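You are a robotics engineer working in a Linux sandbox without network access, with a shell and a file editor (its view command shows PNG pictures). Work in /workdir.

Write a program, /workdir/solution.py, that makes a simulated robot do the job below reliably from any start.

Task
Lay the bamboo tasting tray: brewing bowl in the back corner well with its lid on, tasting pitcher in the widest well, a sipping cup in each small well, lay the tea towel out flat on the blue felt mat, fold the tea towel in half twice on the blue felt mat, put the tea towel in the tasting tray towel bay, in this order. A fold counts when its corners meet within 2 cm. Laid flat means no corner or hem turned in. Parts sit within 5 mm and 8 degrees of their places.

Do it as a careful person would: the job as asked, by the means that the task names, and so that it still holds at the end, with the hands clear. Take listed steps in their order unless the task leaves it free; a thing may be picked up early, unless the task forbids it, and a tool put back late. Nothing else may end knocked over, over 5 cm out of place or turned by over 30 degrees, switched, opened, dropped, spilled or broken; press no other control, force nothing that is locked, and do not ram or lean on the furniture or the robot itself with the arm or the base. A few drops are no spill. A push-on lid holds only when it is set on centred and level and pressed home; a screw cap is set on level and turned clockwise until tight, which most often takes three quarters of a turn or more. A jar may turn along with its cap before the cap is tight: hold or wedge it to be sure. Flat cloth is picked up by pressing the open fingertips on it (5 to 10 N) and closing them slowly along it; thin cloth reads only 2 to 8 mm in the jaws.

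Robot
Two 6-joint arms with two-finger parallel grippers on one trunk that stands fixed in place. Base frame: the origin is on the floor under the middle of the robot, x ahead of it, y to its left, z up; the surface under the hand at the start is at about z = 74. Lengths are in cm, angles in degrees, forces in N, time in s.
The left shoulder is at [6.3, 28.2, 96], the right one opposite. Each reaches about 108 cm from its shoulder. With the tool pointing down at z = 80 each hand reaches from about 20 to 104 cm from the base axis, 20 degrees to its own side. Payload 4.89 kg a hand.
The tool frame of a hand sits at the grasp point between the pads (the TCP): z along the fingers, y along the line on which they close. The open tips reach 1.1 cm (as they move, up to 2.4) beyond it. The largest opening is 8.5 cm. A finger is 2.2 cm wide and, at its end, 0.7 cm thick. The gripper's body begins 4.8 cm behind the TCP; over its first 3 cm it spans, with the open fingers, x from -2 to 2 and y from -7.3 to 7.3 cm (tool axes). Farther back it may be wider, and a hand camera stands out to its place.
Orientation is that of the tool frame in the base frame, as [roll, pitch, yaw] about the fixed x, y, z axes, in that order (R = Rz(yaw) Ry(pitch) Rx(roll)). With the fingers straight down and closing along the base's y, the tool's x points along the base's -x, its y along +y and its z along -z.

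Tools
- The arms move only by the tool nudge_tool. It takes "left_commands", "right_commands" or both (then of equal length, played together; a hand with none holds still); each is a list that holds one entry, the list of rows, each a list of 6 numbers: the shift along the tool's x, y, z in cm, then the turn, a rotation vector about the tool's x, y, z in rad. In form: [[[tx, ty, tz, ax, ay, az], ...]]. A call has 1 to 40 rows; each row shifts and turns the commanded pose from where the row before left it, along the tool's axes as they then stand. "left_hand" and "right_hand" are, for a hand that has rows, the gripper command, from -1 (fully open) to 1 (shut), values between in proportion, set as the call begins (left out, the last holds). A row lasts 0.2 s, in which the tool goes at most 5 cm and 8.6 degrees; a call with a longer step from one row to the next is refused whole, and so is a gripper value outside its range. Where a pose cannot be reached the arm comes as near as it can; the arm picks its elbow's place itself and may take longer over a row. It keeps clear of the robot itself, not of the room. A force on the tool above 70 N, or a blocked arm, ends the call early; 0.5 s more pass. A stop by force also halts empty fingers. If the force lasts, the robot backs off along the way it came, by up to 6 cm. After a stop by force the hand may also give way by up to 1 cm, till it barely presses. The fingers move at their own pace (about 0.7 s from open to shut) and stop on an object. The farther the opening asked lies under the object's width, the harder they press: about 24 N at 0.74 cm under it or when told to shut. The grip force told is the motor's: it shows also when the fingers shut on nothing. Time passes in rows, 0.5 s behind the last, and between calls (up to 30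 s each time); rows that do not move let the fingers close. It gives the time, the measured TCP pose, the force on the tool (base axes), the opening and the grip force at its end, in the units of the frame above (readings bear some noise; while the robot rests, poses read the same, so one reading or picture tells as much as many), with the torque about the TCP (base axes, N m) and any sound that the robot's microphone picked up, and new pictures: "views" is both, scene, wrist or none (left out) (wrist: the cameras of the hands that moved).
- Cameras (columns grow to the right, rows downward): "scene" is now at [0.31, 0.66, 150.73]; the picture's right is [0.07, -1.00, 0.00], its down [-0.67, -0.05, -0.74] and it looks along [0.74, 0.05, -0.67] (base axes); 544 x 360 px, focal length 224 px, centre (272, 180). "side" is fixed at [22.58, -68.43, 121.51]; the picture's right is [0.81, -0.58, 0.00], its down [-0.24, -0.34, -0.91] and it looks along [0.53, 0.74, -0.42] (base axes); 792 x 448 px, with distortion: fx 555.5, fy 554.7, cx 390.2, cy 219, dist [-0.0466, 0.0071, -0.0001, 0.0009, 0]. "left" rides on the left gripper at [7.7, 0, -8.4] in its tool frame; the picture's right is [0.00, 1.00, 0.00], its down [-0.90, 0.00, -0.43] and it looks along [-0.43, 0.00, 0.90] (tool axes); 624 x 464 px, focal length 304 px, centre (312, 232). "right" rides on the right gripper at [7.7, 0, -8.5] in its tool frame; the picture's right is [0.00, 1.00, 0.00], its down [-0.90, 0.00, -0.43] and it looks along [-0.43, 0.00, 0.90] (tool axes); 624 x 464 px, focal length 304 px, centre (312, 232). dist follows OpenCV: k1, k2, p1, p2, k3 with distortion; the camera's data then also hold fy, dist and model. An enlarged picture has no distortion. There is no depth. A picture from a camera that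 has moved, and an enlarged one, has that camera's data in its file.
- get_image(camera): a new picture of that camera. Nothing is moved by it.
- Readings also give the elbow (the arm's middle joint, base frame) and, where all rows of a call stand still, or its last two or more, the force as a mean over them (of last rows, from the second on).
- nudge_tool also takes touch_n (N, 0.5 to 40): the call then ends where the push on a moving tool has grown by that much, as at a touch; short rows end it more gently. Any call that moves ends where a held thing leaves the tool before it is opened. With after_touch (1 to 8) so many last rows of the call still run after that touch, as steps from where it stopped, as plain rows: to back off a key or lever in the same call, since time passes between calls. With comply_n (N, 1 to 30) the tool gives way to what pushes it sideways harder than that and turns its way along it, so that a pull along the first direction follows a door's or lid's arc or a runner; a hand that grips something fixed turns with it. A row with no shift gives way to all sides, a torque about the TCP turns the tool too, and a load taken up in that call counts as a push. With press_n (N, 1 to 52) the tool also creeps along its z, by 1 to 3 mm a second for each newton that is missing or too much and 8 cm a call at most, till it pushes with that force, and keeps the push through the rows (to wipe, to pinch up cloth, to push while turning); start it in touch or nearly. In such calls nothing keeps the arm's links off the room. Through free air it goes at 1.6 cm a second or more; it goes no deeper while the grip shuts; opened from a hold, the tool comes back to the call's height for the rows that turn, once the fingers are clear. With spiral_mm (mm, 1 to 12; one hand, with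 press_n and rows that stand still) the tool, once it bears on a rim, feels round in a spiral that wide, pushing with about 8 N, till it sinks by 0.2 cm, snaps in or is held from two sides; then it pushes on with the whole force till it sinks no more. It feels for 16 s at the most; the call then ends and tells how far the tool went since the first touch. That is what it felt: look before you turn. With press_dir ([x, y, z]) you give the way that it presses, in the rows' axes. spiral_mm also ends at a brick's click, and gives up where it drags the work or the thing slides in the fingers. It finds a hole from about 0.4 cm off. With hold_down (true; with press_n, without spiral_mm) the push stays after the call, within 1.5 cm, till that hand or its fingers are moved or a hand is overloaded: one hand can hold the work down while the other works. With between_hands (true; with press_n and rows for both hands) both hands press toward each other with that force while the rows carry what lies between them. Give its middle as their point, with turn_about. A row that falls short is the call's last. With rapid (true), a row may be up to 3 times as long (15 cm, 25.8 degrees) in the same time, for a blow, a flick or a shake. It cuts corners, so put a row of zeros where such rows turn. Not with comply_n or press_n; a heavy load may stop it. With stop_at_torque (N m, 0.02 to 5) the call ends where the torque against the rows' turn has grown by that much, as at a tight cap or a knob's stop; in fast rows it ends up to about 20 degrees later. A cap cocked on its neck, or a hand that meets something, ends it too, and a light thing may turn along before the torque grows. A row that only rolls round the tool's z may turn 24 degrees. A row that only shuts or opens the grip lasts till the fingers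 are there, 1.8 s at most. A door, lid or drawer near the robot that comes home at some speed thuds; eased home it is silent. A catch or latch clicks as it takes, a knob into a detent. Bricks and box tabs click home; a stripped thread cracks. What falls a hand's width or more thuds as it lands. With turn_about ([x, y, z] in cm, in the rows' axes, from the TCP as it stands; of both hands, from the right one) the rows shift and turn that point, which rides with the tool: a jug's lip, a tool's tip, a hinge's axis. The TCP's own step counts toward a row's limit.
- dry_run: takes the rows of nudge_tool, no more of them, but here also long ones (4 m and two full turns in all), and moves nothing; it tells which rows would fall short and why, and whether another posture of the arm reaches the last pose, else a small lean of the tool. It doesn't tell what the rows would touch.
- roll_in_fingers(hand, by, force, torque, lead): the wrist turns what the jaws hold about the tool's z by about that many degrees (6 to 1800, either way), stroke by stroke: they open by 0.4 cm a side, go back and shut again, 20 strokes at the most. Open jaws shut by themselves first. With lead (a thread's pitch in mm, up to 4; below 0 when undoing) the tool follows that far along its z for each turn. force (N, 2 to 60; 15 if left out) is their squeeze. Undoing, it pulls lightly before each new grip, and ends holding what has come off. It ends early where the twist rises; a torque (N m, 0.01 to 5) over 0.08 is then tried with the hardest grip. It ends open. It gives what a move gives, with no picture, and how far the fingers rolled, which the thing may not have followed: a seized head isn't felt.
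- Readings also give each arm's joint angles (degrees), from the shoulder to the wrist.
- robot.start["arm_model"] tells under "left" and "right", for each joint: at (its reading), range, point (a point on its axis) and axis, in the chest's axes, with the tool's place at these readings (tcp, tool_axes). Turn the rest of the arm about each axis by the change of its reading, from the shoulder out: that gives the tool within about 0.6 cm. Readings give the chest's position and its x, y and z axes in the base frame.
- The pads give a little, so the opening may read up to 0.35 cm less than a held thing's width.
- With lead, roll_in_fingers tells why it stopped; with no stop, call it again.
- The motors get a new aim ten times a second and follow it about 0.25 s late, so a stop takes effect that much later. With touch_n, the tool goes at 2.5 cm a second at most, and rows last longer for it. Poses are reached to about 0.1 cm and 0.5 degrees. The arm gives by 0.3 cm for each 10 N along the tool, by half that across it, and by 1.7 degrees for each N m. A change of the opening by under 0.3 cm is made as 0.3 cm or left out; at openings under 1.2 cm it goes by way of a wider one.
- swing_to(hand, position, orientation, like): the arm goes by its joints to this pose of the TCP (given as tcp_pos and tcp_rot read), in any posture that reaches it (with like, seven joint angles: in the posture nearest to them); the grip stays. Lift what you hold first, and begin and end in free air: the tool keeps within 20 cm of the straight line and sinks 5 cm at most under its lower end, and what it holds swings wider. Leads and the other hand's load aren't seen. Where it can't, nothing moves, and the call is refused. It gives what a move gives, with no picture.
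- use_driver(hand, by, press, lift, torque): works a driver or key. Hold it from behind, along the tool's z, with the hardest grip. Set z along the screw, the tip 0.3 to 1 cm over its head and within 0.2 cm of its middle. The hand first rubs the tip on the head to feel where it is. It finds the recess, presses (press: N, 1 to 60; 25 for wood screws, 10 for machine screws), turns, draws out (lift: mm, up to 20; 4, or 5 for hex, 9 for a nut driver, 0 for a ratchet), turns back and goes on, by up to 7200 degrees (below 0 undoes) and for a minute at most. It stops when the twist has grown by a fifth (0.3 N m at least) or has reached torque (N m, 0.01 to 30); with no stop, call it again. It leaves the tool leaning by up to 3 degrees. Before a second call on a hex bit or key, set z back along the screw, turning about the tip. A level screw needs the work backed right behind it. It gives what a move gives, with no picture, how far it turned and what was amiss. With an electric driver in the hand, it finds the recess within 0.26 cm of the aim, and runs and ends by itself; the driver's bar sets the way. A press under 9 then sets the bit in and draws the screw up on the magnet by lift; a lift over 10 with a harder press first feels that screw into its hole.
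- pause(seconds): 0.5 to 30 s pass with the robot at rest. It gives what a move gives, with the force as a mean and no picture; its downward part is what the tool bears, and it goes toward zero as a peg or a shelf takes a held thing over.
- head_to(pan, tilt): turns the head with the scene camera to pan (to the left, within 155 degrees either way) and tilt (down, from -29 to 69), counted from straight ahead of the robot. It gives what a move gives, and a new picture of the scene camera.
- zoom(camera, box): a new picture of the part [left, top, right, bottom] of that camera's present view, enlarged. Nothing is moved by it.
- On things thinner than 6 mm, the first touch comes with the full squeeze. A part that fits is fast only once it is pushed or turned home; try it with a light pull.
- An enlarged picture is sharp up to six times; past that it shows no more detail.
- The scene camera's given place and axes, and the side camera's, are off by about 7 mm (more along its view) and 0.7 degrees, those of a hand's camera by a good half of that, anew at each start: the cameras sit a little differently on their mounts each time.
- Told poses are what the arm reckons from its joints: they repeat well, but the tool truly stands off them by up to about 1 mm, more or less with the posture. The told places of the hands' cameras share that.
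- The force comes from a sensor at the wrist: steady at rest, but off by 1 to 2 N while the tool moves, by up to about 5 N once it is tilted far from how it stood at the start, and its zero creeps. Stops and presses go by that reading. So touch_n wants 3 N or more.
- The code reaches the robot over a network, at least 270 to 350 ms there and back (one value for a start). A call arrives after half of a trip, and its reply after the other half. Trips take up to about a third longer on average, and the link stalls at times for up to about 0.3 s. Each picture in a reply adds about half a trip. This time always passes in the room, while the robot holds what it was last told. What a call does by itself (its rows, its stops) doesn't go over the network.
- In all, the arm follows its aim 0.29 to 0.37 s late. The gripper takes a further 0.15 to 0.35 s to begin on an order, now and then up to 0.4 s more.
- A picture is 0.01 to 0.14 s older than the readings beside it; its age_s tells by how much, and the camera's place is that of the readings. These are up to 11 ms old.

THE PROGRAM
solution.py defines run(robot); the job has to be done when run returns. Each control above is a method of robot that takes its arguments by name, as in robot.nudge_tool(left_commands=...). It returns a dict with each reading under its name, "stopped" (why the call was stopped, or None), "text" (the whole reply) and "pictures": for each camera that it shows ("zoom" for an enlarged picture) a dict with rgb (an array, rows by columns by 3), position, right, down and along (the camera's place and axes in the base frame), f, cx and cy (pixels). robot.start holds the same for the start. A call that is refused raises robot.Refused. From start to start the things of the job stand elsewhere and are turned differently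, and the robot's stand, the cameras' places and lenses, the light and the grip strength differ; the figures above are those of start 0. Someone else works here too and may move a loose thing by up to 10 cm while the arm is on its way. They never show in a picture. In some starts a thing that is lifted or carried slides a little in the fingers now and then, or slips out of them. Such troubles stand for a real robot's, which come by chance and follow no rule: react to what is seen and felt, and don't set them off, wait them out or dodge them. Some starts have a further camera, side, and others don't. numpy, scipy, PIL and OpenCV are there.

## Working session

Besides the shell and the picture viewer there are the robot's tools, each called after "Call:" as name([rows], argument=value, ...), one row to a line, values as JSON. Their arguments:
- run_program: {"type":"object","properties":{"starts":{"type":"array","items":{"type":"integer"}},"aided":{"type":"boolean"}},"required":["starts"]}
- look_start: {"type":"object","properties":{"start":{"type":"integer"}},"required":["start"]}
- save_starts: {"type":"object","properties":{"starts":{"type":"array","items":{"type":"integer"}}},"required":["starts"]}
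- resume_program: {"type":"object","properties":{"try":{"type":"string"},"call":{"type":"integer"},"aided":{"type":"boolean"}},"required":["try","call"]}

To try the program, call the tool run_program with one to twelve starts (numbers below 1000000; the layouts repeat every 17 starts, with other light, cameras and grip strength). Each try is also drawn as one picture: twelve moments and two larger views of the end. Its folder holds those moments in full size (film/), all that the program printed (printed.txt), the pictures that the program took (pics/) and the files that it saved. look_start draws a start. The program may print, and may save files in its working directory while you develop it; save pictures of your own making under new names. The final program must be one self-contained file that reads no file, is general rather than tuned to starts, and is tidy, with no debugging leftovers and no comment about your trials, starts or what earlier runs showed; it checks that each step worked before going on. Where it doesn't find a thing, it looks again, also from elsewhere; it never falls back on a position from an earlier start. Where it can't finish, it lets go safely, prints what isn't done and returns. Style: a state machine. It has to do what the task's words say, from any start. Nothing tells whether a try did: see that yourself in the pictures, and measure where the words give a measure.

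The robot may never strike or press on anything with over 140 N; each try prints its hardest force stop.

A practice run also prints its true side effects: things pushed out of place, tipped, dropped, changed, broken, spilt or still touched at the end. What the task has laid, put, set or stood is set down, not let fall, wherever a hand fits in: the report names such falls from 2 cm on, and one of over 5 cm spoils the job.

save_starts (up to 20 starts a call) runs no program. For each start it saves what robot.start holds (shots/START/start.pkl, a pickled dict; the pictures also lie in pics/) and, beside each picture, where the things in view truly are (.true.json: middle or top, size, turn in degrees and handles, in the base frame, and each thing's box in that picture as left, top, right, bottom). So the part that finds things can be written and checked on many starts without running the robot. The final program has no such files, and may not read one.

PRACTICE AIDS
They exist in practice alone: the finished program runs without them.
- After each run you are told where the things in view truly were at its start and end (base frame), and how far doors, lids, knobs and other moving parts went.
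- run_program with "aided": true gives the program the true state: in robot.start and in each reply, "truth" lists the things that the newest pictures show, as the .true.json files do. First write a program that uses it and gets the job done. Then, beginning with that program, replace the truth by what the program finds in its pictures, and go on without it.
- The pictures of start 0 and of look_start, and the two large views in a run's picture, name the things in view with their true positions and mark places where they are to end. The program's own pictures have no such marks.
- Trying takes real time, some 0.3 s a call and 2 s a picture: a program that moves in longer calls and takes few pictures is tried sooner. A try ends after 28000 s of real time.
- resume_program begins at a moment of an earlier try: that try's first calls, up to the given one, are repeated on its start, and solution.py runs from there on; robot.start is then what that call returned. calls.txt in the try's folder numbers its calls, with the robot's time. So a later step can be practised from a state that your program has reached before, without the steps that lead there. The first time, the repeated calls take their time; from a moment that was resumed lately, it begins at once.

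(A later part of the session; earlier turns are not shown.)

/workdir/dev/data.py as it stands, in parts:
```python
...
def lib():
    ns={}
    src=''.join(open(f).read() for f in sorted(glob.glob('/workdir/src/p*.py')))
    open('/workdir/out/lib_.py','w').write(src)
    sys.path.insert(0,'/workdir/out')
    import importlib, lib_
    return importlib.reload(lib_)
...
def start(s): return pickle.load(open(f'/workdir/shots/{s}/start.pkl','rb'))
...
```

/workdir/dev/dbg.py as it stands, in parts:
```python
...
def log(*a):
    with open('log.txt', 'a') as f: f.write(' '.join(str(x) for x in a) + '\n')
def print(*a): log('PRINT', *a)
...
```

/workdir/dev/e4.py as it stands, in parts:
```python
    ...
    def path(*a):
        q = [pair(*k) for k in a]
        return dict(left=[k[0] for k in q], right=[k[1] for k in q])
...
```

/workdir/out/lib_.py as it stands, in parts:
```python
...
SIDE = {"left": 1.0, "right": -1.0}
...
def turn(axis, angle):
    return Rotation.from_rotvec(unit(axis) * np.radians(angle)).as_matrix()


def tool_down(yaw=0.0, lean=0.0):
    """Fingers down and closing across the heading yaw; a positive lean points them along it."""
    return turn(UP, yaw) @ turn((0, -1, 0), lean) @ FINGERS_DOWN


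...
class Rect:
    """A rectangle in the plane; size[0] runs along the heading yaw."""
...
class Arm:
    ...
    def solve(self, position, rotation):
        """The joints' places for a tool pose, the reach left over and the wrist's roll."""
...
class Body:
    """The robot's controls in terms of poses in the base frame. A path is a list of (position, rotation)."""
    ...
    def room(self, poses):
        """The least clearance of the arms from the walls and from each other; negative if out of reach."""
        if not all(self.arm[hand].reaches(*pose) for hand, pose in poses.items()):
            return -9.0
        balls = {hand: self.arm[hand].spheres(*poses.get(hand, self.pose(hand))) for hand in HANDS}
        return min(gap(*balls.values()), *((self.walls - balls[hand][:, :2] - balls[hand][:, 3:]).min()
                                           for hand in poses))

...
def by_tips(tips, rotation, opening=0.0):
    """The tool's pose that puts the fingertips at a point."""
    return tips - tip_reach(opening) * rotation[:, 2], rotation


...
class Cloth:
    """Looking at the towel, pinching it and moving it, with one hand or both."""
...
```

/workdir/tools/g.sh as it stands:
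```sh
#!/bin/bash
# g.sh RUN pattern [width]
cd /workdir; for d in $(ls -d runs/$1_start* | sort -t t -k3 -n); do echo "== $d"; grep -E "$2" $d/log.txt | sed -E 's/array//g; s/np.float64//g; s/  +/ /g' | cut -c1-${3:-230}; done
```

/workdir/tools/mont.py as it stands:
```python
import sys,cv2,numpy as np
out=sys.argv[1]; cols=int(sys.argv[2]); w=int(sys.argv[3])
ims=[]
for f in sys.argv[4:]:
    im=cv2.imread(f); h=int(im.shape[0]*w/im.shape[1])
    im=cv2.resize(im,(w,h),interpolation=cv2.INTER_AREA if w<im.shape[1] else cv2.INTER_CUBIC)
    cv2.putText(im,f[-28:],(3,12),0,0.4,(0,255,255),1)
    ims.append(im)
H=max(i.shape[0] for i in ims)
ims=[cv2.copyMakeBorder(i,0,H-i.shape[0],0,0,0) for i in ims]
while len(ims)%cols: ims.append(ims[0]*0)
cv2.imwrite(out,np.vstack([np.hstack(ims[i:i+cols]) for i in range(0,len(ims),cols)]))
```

```bash
cd /workdir; tools/g.sh 024 "VARIANT|GAPS|GRAB f1|GRAB bay|Trouble|Error|TROUBLE|CLAMP|^IN|^MID|HANG" 190
```

```text
== runs/024_start0
VARIANT keep 3.2 -60
GAPS0 {'03': (3.4, 4.1), '12': (1.8, 1.8)}
CLAMP {'left': ([56.96, 3.58]), 'right': ([ 56.7 , -11.45])} {'left': ([57.75, 1.58]), 'right': ([57.75, -9.45])}
IN None
GRAB f1 [(0.2, 23.9), (0.2, 23.7)] [([57.72, 1.64, 74.1 ]), ([57.75, -9.44, 74.12])]
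HANG [[65.4, 9.5, 93.7], [57.1, -0.2, 73.8], [62.1, -12.4, 75.0], [61.9, -12.2, 102.3]]
MID {'left': ([63.67, 14.71]), 'right': ([ 64.81, -11.52])} {'left': ([ 0.79, -2. ]), 'right': ([1.05, 2. ])} {}
GAPS1 {'23': (5.2, 5.2)}
GAPS1b {'03': (8.1, 8.6), '23': (6.3, 6.3)}
CLAMP {'left': ([58.19, 8.65]), 'right': ([ 59.49, -11.86])} {'left': ([57.75, 6.65]), 'right': ([57.75, -9.86])}
IN None
GRAB bay [(0.0, 19.8), (0.0, 17.5)] [([57.78, 6.69, 74.06]), ([57.78, -9.93, 74.03])]
 c.carry([at(edge-.5,3,lean),at(edge+4,free+5,-15),A(7,free+5,-10)],step=2.); scene(r,'bayhang'); log('HANG',own(r).tolist())
 raise Trouble("the towel has left the fingers")
<run_path>.Trouble: the towel has left the fingers
== runs/024_start1
VARIANT press 3.2 -60
GAPS0 {'03': (1.5, 1.5), '12': (0.8, 0.8)}
GAPS0b {'03': (0.3, 0.4), '12': (0.6, 0.6)}
CLAMP {'left': ([58.64, 3.12]), 'right': ([ 59.82, -10.21])} {'left': ([57.77, 1.12]), 'right': ([57.77, -8.21])}
IN None
GRAB f1 [(0.0, 16.7), (0.0, 17.1)] [([57.87, 1.22, 74.11]), ([57.71, -8.26, 74.15])]
 c.carry([at(edge-.5,3,lean),at(edge+4,15,-35),at(edge+6,free+2.5,0),at(edge+3.5,free+1.5,0)],step=2.); scene(r,'f1hang'); log('HANG',own(r).tolist())
 raise Trouble("the towel has left the fingers")
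<run_path>.Trouble: the towel has left the fingers
== runs/024_start2
VARIANT push 3.2 -60
GAPS0 {'03': (3.9, 3.9), '12': (1.8, 1.8)}
GAPS0b {'03': (3.9, 3.9), '12': (0.5, 0.5)}
CLAMP {'left': ([64.98, 2.7 ]), 'right': ([ 66.06, -12. ])} {'left': ([57.78, 0.7 ]), 'right': ([ 57.78, -10. ])}
IN None
GRAB f1 [(0.0, 27.0), (0.0, 29.1)] [([57.77, 0.7 , 74.12]), ([57.76, -9.99, 74.12])]
 c.carry([at(edge-.5,3,lean),at(edge+4,15,-35),at(edge+6,free+2.5,0),at(edge+3.5,free+1.5,0)],step=2.); scene(r,'f1hang'); log('HANG',own(r).tolist())
 raise Trouble("the towel has left the fingers")
<run_path>.Trouble: the towel has left the fingers
== runs/024_start3
VARIANT keep 4.0 -60
GAPS0 {'03': (0.4, 0.9), '12': (1.6, 1.6)}
CLAMP {'left': ([58.86, 3.61]), 'right': ([ 58.48, -10.47])} {'left': ([57.77, 1.61]), 'right': ([57.77, -8.47])}
IN None
GRAB f1 [(0.0, 23.8), (0.21, 30.5)] [([57.74, 1.67, 74.07]), ([57.73, -8.44, 74.1 ])]
 c.carry([at(edge-.5,3,lean),at(edge+4,15,-35),at(edge+6,free+2.5,0),at(edge+3.5,free+1.5,0)],step=2.); scene(r,'f1hang'); log('HANG',own(r).tolist())
 raise Trouble("the towel has left the fingers")
<run_path>.Trouble: the towel has left the fingers
== runs/024_start4
VARIANT press 4.0 -60
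GAPS0 {'03': (1.1, 1.1), '12': (0.7, 0.7)}
GAPS0b {'03': (0.5, 0.5), '12': (0.0, 0.2)}
CLAMP {'left': ([57.63, 0.5 ]), 'right': ([ 64.05, -11.82])} {'left': ([57.82, -1.5 ]), 'right': ([57.82, -9.82])}
IN None
GRAB f1 [(0.19, 23.7), (0.0, 17.5)] [([57.81, -1.56, 74.21]), ([57.75, -9.78, 74.1 ])]
 c.carry([at(edge-.5,3,lean),at(edge+4,15,-35),at(edge+6,free+2.5,0),at(edge+3.5,free+1.5,0)],step=2.); scene(r,'f1hang'); log('HANG',own(r).tolist())
 raise Trouble("the towel has left the fingers")
<run_path>.Trouble: the towel has left the fingers
== runs/024_start5
VARIANT push 4.0 -60
GAPS0 {'03': (0.7, 0.7), '12': (0.6, 0.6)}
GAPS0b {'03': (0.7, 0.7), '12': (0.8, 0.9)}
CLAMP {'left': ([65.23, 2.74]), 'right': ([ 65.23, -10.84])} {'left': ([57.91, 0.74]), 'right': ([57.91, -8.84])}
IN None
GRAB f1 [(0.0, 22.7), (0.0, 25.0)] [([57.9 , 0.69, 74.12]), ([57.95, -8.78, 74.06])]
 c.carry([at(edge-.5,3,lean),at(edge+4,15,-35),at(edge+6,free+2.5,0),at(edge+3.5,free+1.5,0)],step=2.); scene(r,'f1hang'); log('HANG',own(r).tolist())
 raise Trouble("the towel has left the fingers")
<run_path>.Trouble: the towel has left the fingers
== runs/024_start6
VARIANT keep 3.2 -75
GAPS0 {'03': (0.2, 1.0), '12': (0.5, 0.5)}
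CLAMP {'left': ([58.49, 3.53]), 'right': ([ 58.44, -10.6 ])} {'left': ([57.83, 1.53]), 'right': ([57.83, -8.6 ])}
IN None
GRAB f1 [(0.36, 42.9), (0.32, 42.7)] [([57.79, 1.46, 74.08]), ([57.92, -8.6 , 74.2 ])]
HANG [[62.0, -10.1, 102.2], [62.2, -10.0, 75.1], [62.3, -10.0, 75.1], [62.2, -10.9, 102.3]]
MID {'left': ([67.24, 4.46]), 'right': ([66.77, -9.54])} {'left': ([-0.65, -2. ]), 'right': ([-0.6, 2. ])} {'03': (0.7, 0.7), '12': (0.5, 0.5)}
GAPS1 {'01': (2.3, 2.5), '02': (2.8, 3.0), '03': (0.7, 0.8), '12': (0.6, 0.6), '13': (2.0, 2.4), '23': (2.4, 2.8)}
GAPS1b {'01': (0.4, 0.4), '02': (0.8, 0.8), '03': (2.1, 2.2), '12': (0.5, 0.5), '13': (2.4, 2.6), '23': (2.9, 3.0)}
CLAMP {'left': ([60.2 , 4.88]), 'right': ([57.42, -8.55])} {'left': ([57.83, 2.88]), 'right': ([57.83, -6.55])}
 raise Trouble(reason)
<run_path>.Trouble: the arm fell short
== runs/024_start7
VARIANT press 3.2 -75
GAPS0 {'03': (0.5, 0.6), '12': (0.7, 0.7)}
GAPS0b {'03': (0.3, 0.3), '12': (0.5, 0.5)}
CLAMP {'left': ([58.07, 0.12]), 'right': ([ 64.6 , -12.15])} {'left': ([57.75, -1.88]), 'right': ([ 57.75, -10.15])}
IN None
GRAB f1 [(0.0, 19.1), (0.0, 18.6)] [([57.76, -1.9 , 74.2 ]), ([ 57.75, -10.16, 74.08])]
 c.carry([at(edge-.5,3,lean),at(edge+4,15,-35),at(edge+6,free+2.5,0),at(edge+3.5,free+1.5,0)],step=2.); scene(r,'f1hang'); log('HANG',own(r).tolist())
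 raise Trouble("the towel has left the fingers")
<run_path>.Trouble: the towel has left the fingers
== runs/024_start8
VARIANT push 3.2 -75
GAPS0 {'03': (1.9, 1.9), '12': (1.0, 1.0)}
GAPS0b {'03': (1.8, 1.9), '12': (1.8, 1.9)}
CLAMP {'left': ([65.03, 3.97]), 'right': ([63.68, -8.51])} {'left': ([57.82, 1.97]), 'right': ([57.82, -6.51])}
 raise Trouble(reason)
<run_path>.Trouble: the arm fell short
```

```bash
cd /workdir; python3 tools/mont.py out/m.png 8 240 $(for i in 0 6; do ls runs/024_start$i/[jsv]_*.png | grep -v it[0-9] | sort -t_ -k3 | head -16; done) $(for i in 1 2 4 7; do ls runs/024_start$i/v_*edge.png runs/024_start$i/j_*f1open_r.png; done)
```

```text
(no output)
```

View /workdir/out/m.png

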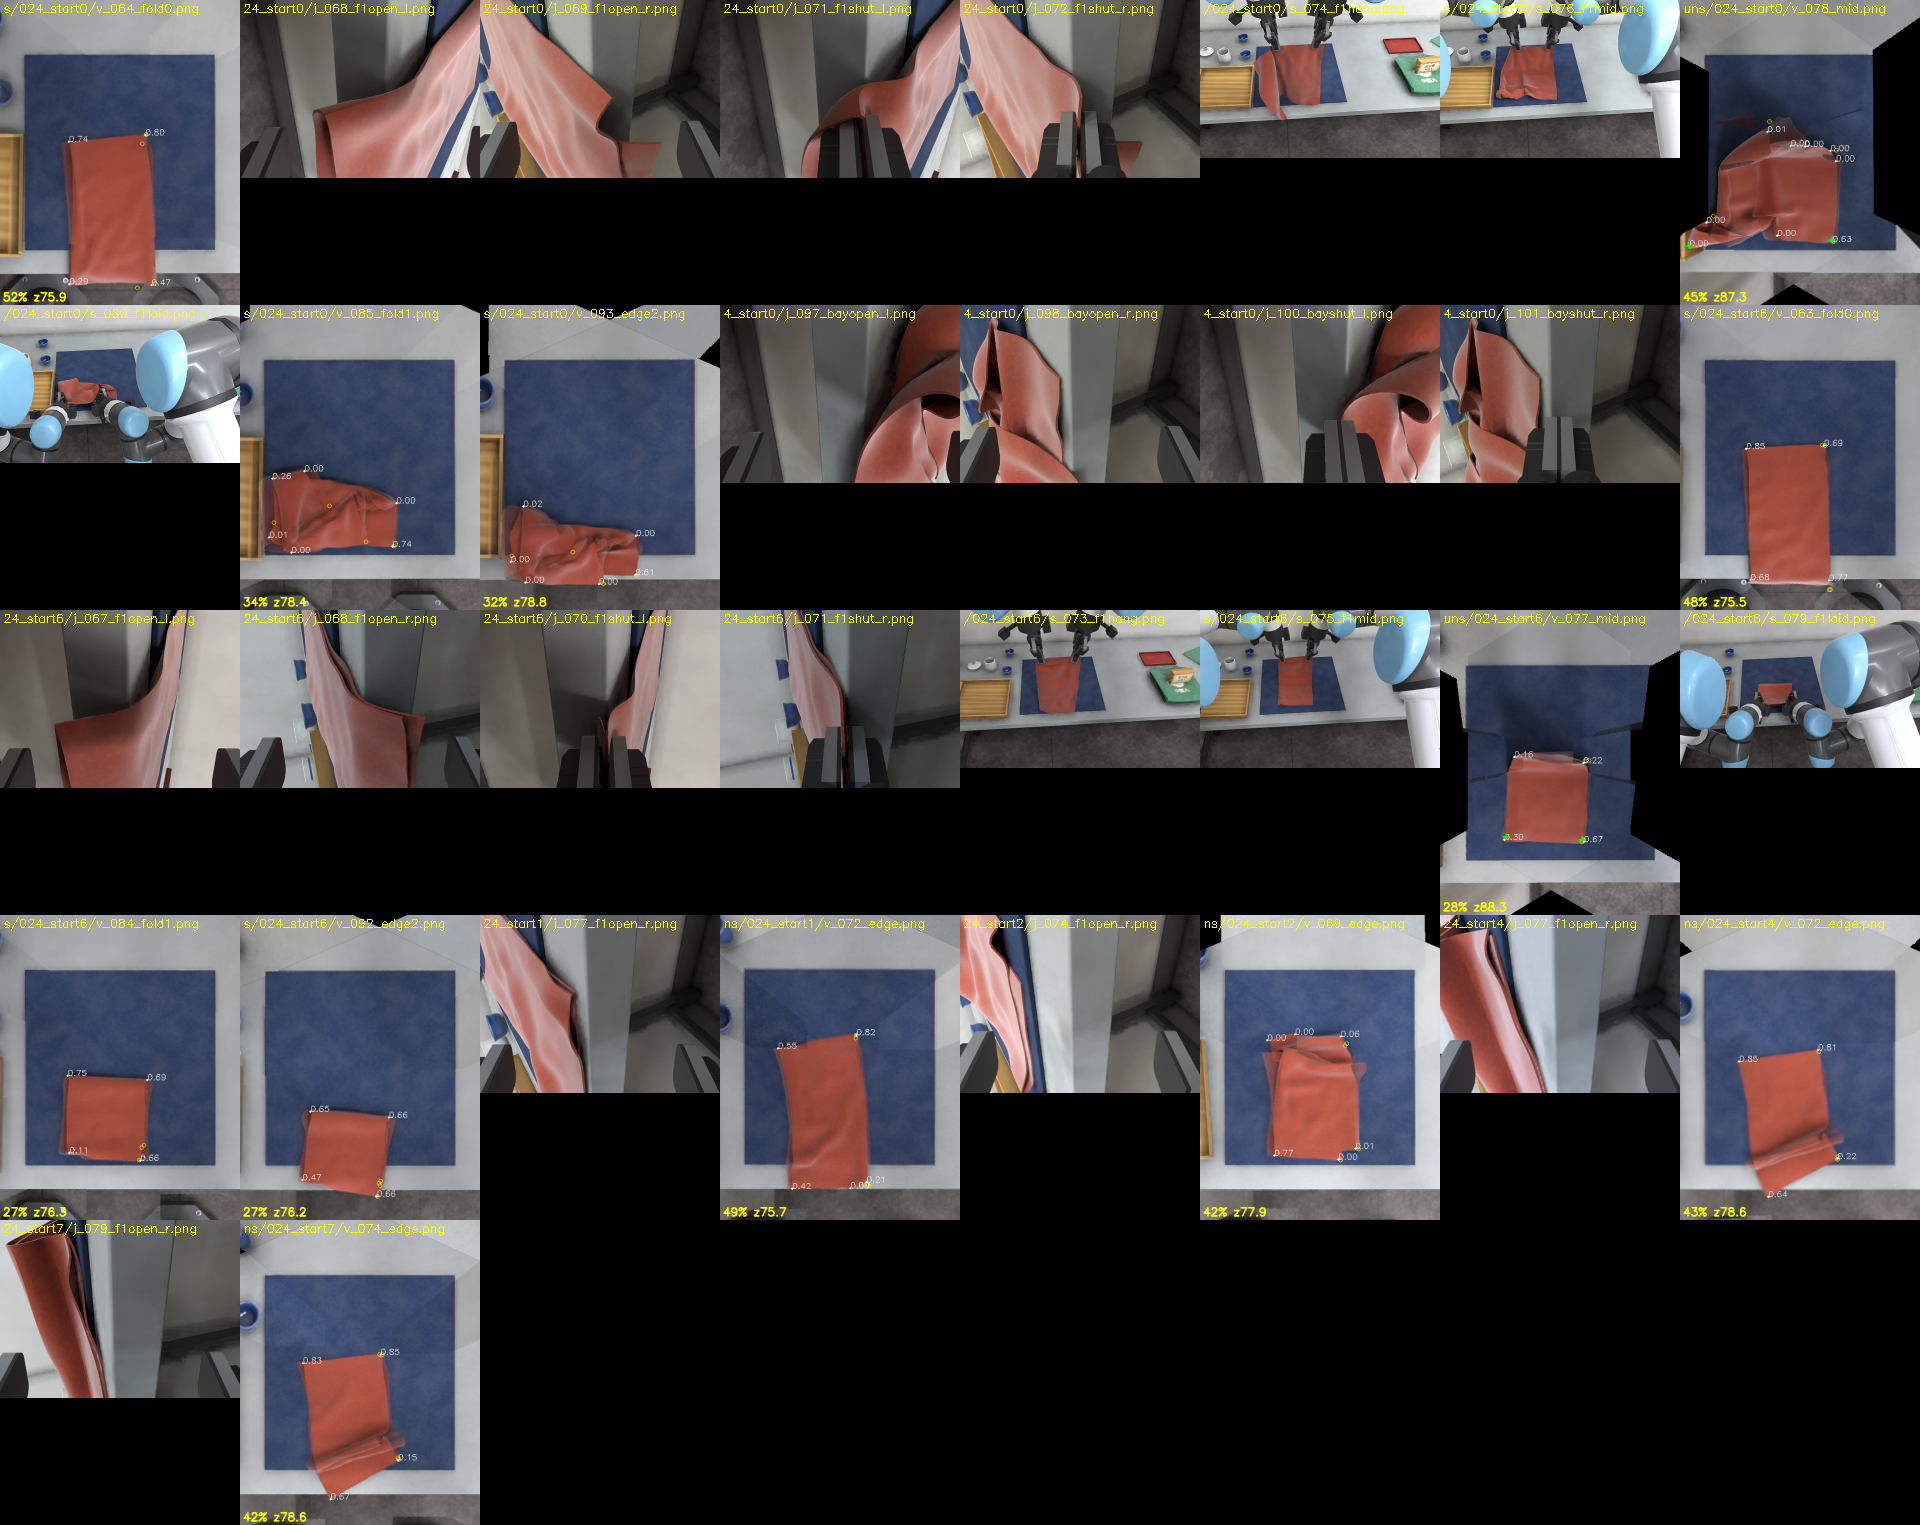

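```bash
cd /workdir
cat > out/t6.py <<'E'
import re,glob,numpy as np
from numpy import array
np.set_printoptions(precision=2,suppress=True,linewidth=200)
rows=[]
for d in sorted(glob.glob('/workdir/runs/02[234]_start*')):
    T=open(d+'/log.txt').read().split('\n')
    looks=[l for l in T if l.startswith('LOOK')]
    flat=[l for l in looks if ' it' in l][-1]
    O=array(eval(re.search(r'own (\[\[.*\]\])',flat).group(1))); opn=flat.split()[-2]
    i=T.index(flat); laid=[l for l in T[i:] if l.startswith('LAID')]
    if not laid: continue
    Q=array(eval(re.search(r'(\[\[.*?\]\])',laid[0]).group(1)))
    mv=[l for l in T[i:] if 'touch_n' in l][0]
    P=[array(eval(x)) for x in re.findall(r'[lr] (\[.*?\]) F',mv)]
    g=[l for l in T[i:] if l.startswith('GRAB')][0]; w=re.findall(r'\((\d\.\d+), ',g)
    out=[]
    for h,p in zip((1,-1),P):
        idx=np.argsort(-h*O[:,1])[:2]; far,near=sorted(idx,key=lambda k:-O[k,0])
        u=(O[far]-O[near])[:2]; Ls=np.linalg.norm(u); u/=Ls
        off=(p[:2]-(O[far,:2]+O[near,:2])/2)@u
        ah=array([.31,.95]) if '024' not in d else array([0,1.])
        dl=(Q[near,:2]-Q[far,:2])@ah   # >0: lower protrudes
        out.append((Ls,off,dl,(Q[near,:2]-Q[far,:2])@[ah[1],-ah[0]]))
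    print(d[14:],opn,w,*[f'L{a:.1f} off {b:+.2f} d {c:+.1f} e {e:+.1f} |' for a,b,c,e in out])
E
python3 out/t6.py
```

```text
022_start0 0.99 ['0.23', '0.23'] L29.5 off -0.26 d -0.6 e +0.9 | L29.4 off -0.01 d -0.6 e +0.3 |
022_start1 0.98 ['0.24', '0.24'] L28.6 off -0.12 d -0.1 e +0.4 | L29.5 off +0.13 d -0.6 e +0.1 |
022_start10 0.95 ['0.29', '0.25'] L26.1 off -0.16 d -0.4 e -0.2 | L26.3 off +0.13 d -0.9 e -0.0 |
022_start11 0.98 ['0.23', '0.23'] L28.3 off -0.27 d -0.3 e +1.1 | L29.3 off -0.20 d -0.1 e +0.7 |
022_start2 0.99 ['0.23', '0.23'] L28.2 off -0.47 d +0.6 e +0.4 | L29.2 off +0.16 d +0.1 e -0.0 |
022_start3 0.99 ['0.24', '0.24'] L29.5 off +0.00 d -0.3 e +0.4 | L29.4 off +0.06 d -0.7 e +0.1 |
022_start4 0.98 ['0.25', '0.25'] L28.5 off +0.02 d -0.4 e +0.6 | L29.4 off +0.15 d -0.6 e +0.5 |
022_start5 0.98 ['0.24', '0.24'] L26.9 off -0.12 d +0.1 e -0.1 | L26.2 off +0.04 d -0.1 e +0.0 |
022_start6 0.95 ['0.24', '0.24'] L25.4 off -0.41 d -0.4 e -0.2 | L26.3 off +0.03 d -1.3 e -0.1 |
022_start7 0.99 ['0.23', '0.23'] L29.6 off +0.03 d -1.4 e +1.0 | L29.4 off -0.06 d -0.5 e +0.6 |
022_start8 0.99 ['0.25', '0.25'] L29.5 off -0.09 d -0.3 e +0.3 | L29.4 off -0.02 d -0.4 e +0.0 |
022_start9 0.96 ['0.28', '0.28'] L26.3 off -0.19 d +0.5 e -2.0 | L26.4 off +0.05 d -4.8 e -2.0 |
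023_start0 0.97 ['0.23', '0.23'] L28.5 off -0.48 d -0.1 e +0.7 | L29.4 off -0.55 d -0.8 e +0.4 |
023_start1 0.97 ['0.24', '0.24'] L28.3 off -0.69 d -0.2 e +0.9 | L29.5 off -0.64 d +0.0 e +0.7 |
023_start10 0.98 ['0.21', '0.25'] L28.6 off -0.85 d +0.2 e +1.3 | L29.6 off -0.59 d -0.4 e +0.5 |
023_start11 0.98 ['0.23', '0.23'] L25.9 off -1.32 d +0.0 e +0.1 | L26.1 off -1.18 d -0.4 e -0.8 |
023_start2 0.98 ['0.23', '0.23'] L28.5 off -0.51 d -0.3 e +0.5 | L29.4 off -0.59 d -0.8 e +0.2 |
023_start3 0.99 ['0.24', '0.24'] L29.4 off -0.98 d +2.1 e +0.8 | L29.5 off -0.90 d +2.6 e +0.5 |
023_start4 0.98 ['0.25', '0.25'] L28.5 off -0.46 d -0.2 e +0.3 | L29.4 off -0.45 d -1.0 e +0.1 |
023_start5 0.98 ['0.24', '0.24'] L28.7 off -0.73 d -0.2 e +0.6 | L29.4 off -0.63 d -0.3 e +0.2 |
023_start6 0.98 ['0.24', '0.15'] L29.1 off -0.76 d -0.1 e +1.8 | L29.1 off -0.52 d +2.5 e +1.8 |
023_start7 0.99 ['0.23', '0.2'] L28.4 off -0.86 d -0.5 e +2.0 | L29.5 off -0.69 d +2.6 e +2.0 |
023_start8 0.98 ['0.25', '0.25'] L28.3 off -0.56 d +0.0 e +0.4 | L29.4 off -0.51 d -1.1 e +0.2 |
023_start9 0.98 ['0.23', '0.23'] L26.3 off -0.83 d -0.3 e -0.2 | L26.4 off -0.64 d -1.0 e -0.2 |
024_start0 0.96 ['0.23', '0.23'] L27.6 off -0.12 d -3.5 e +1.9 | L29.6 off +0.03 d -0.8 e +1.8 |
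024_start1 0.98 ['0.19', '0.24'] L28.4 off +0.02 d -1.0 e +1.0 | L29.5 off +0.16 d -0.4 e +0.6 |
024_start2 0.97 ['0.23', '0.23'] L27.6 off -0.15 d -3.3 e +2.0 | L29.5 off +0.05 d -0.2 e +1.8 |
024_start3 0.96 ['0.24', '0.24'] L29.5 off -0.12 d -0.4 e +0.5 | L28.3 off -0.50 d -0.4 e -1.5 |
024_start4 0.99 ['0.25', '0.25'] L28.5 off +0.07 d -0.9 e +0.7 | L29.4 off +0.14 d -0.5 e +0.5 |
024_start5 0.98 ['0.24', '0.24'] L28.8 off -0.00 d +0.0 e +0.7 | L29.4 off +0.16 d -0.4 e +0.4 |
024_start6 1.0 ['0.24', '0.24'] L29.6 off +0.06 d -0.2 e +0.7 | L29.3 off -0.01 d -0.5 e +0.2 |
024_start7 0.98 ['0.23', '0.23'] L29.2 off -0.19 d -0.1 e +0.5 | L29.6 off -0.04 d -0.8 e +0.3 |
024_start8 0.98 ['0.25', '0.25'] L28.3 off +0.07 d -1.2 e +1.5 | L29.4 off +0.10 d -0.5 e +0.9 |
```

```bash
cd /workdir; tail -12 runs/024_start6/log.txt | cut -c1-330 | head -7; tail -12 runs/024_start8/log.txt | cut -c1-330 | head -7; grep -E "^LOOK.*(fold0|mid|fold1|edge2)" runs/024_start6/log.txt | cut -c1-260
cat > out/t5.py <<'E'
import sys; sys.path.insert(0,'/workdir/dev')
from data import *
L=lib(); np.set_printoptions(precision=1,suppress=True,linewidth=200)
class R: pass
r=R(); r.start=start(0); b=L.Body(r); mat=L.Rect(np.array([81,-5.5]),0.,np.array([36.,35.])); b.walls=mat.centre+(L.TABLE_BACK,L.TABLE_LEFT)+L.WALL_GAP; c=L.Cloth(b,mat)
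T={'left':180,'right':0}
for y in (-5,0):
  for x in (76,80,83):
    for sp in (10,20):
      out=[]
      for ln in (20,30,40,50,60):
        P={h:L.by_tips(np.array([x,y+5.3*L.SIDE[h],76.]),L.turn((0,1,0),ln)@L.tool_down(90+T[h],sp)) for h in L.HANDS}
        out.append((ln,[round(float(b.arm[h].solve(*P[h])['spare']),1) for h in L.HANDS],round(float(b.room(P)),1)))
      print(y,x,sp,out)
E
python3 out/t5.py
```

```text
    try: run2(robot)
         ~~~~^^^^^^^
  File "solution.py", line 1541, in run2
    K,pts=clamp(r,c,t,lean,'bay'); free=(t.sides[1]+t.sides[3])/2-over+.7; span=dist(pts['left'],pts['right'])
          ~~~~~^^^^^^^^^^^^^^^^^^
  File "solution.py", line 1491, in clamp
    b.go(as_paths([both(c,back(6),0,lean)]),step=3.);
    try: run2(robot)
         ~~~~^^^^^^^
  File "solution.py", line 1530, in run2
    K,pts=clamp(r,c,t,lean,'f1'); off={h:pts[h]-K[h] for h in HANDS}; free=length-np.mean([o[0] for o in off.values()]); half=free-length/2
          ~~~~~^^^^^^^^^^^^^^^^^
  File "solution.py", line 1491, in clamp
    b.go(as_paths([both(c,back(6),0,lean)]),step=3.);
LOOK 63 fold0 area 364 [70.65 -3.35] 1.8 [25.12 14.83] [14.07 24.03 14.13 24.58] [0.22 0.3  0.11 0.25] True own [[56.7, -10.9, 71.9], [83.3, -9.6, 74.5], [83.2, -10.1, 74.6], [56.7, -11.1, 72.9]] 0.48 75.5
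LOOK 77 mid area 217 [74.01 -3.06] -3.0 [15.23 14.8 ] [13.03 14.65 13.83 14.25] [0.68 0.7  0.53 0.51] True own [[81.3, -10.1, 88.2], [66.4, -9.5, 74.6], [66.7, -9.9, 74.5], [81.4, -10.8, 88.3]] 0.29 88.3
LOOK 84 fold1 area 216 [71.62 -2.99] -3.3 [14.98 15.04] [14.09 13.77 13.24 14.29] [0.31 0.34 0.88 0.33] True own [[64.0, -9.1, 75.6], [66.3, -9.5, 74.6], [66.7, -9.9, 74.5], [64.3, -9.7, 76.0]] 0.27 76.3
LOOK 92 edge2 area 207 [65.41 -2.84] -7.3 [14.7  14.96] [14.01 12.81 13.71 14.28] [0.4  0.18 0.29 0.11] True own [[59.3, -9.2, 74.1], [59.7, -9.0, 74.1], [60.1, -9.3, 74.1], [57.3, -8.7, 75.0]] 0.27 76.2
-5 76 10 [(20, [4.7, 8.4], 6.6), (30, [0.3, 3.8], 6.6), (40, [-4.0, -0.7], -9.0), (50, [-8.1, -4.9], -9.0), (60, [-11.9, -8.8], -9.0)]
-5 76 20 [(20, [7.1, 10.3], 11.1), (30, [2.8, 5.8], 11.1), (40, [-1.4, 1.4], -9.0), (50, [-5.4, -2.7], -9.0), (60, [-9.2, -6.6], -9.0)]
-5 80 10 [(20, [1.0, 4.6], 6.6), (30, [-3.4, -0.1], -9.0), (40, [-7.7, -4.5], -9.0), (50, [-11.9, -8.8], -9.0), (60, [-15.7, -12.7], -9.0)]
-5 80 20 [(20, [3.4, 6.4], 11.1), (30, [-1.0, 1.9], -9.0), (40, [-5.2, -2.5], -9.0), (50, [-9.3, -6.7], -9.0), (60, [-13.1, -10.5], -9.0)]
-5 83 10 [(20, [-1.7, 1.7], -9.0), (30, [-6.2, -3.0], -9.0), (40, [-10.6, -7.5], -9.0), (50, [-14.7, -11.7], -9.0), (60, [-18.5, -15.6], -9.0)]
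-5 83 20 [(20, [0.5, 3.5], 11.1), (30, [-3.8, -1.1], -9.0), (40, [-8.1, -5.4], -9.0), (50, [-12.1, -9.6], -9.0), (60, [-16.0, -13.5], -9.0)]
0 76 10 [(20, [6.7, 6.7], 6.6), (30, [2.2, 2.2], 6.6), (40, [-2.2, -2.2], -9.0), (50, [-6.4, -6.4], -9.0), (60, [-10.3, -10.2], -9.0)]
0 76 20 [(20, [8.8, 8.8], 11.1), (30, [4.4, 4.4], 11.1), (40, [0.1, 0.1], -9.0), (50, [-4.0, -4.0], -9.0), (60, [-7.8, -7.8], -9.0)]
0 80 10 [(20, [2.9, 2.9], 6.6), (30, [-1.6, -1.6], -9.0), (40, [-6.0, -6.0], -9.0), (50, [-10.2, -10.2], -9.0), (60, [-14.1, -14.1], -9.0)]
0 80 20 [(20, [5.0, 5.0], 11.1), (30, [0.6, 0.6], 11.1), (40, [-3.7, -3.7], -9.0), (50, [-7.9, -7.8], -9.0), (60, [-11.7, -11.7], -9.0)]
0 83 10 [(20, [0.1, 0.1], -9.0), (30, [-4.5, -4.5], -9.0), (40, [-8.9, -8.9], -9.0), (50, [-13.1, -13.1], -9.0), (60, [-17.0, -17.0], -9.0)]
0 83 20 [(20, [2.1, 2.1], 11.1), (30, [-2.3, -2.3], -9.0), (40, [-6.6, -6.6], -9.0), (50, [-10.8, -10.8], -9.0), (60, [-14.6, -14.6], -9.0)]
```

```bash
cd /workdir; ls; ls src dev tools runs | head -100; wc -l src/*.py dev/*.py
```

```text
__pycache__
dev
out
pics
runs
shots
solution.py
src
start0
tools
dev:
base.py
common.py
data.py
dbg.py
e1.py
e10.py
e11.py
e12.py
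e13.py
e14.py
e15.py
e16.py
e2.py
e3.py
e4.py
e5.py
e6.py
e7.py
e8.py
e9.py
fold1.py
p6_flip.py
tw.py

runs:
002_start0
003_start0
004_start0
004_start1
004_start2
004_start3
005_start1
006_start1
007_start0
007_start1
008_start1
009_start0
009_start1
009_start10
009_start11
009_start2
009_start3
009_start4
009_start5
009_start6
009_start7
009_start8
009_start9
010_start0
010_start1
010_start10
010_start11
010_start12
010_start3
010_start4
010_start5
012_start1
012_start10
012_start12
012_start4
013_start1
013_start12
013_start4
014_start40
014_start41
014_start42
014_start43
014_start44
014_start45
014_start46
014_start47
014_start48
014_start49
014_start50
014_start51
015_start42
015_start45
015_start48
015_start52
015_start53
015_start54
015_start55
015_start56
015_start57
015_start58
015_start59
015_start60
016_start0
016_start1
016_start10
016_start11
016_start2
016_start3
016_start4
016_start5
016_start6
016_start7
016_start8
016_start9
   129 src/p0_geometry.py
   267 src/p1_robot.py
    54 src/p2_mat.py
   243 src/p3_tray.py
   111 src/p4_serve.py
   110 src/p5_towel.py
   200 src/p6_cloth.py
   238 src/p8_job.py
   132 dev/base.py
    32 dev/common.py
    54 dev/data.py
    41 dev/dbg.py
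    19 dev/e1.py
    75 dev/e10.py
    18 dev/e11.py
    40 dev/e12.py
    64 dev/e13.py
    41 dev/e14.py
    56 dev/e15.py
    69 dev/e16.py
    17 dev/e2.py
    34 dev/e3.py
    21 dev/e4.py
    23 dev/e5.py
    46 dev/e6.py
    22 dev/e7.py
    18 dev/e8.py
    19 dev/e9.py
    25 dev/fold1.py
   232 dev/p6_flip.py
    26 dev/tw.py
  2476 total
```

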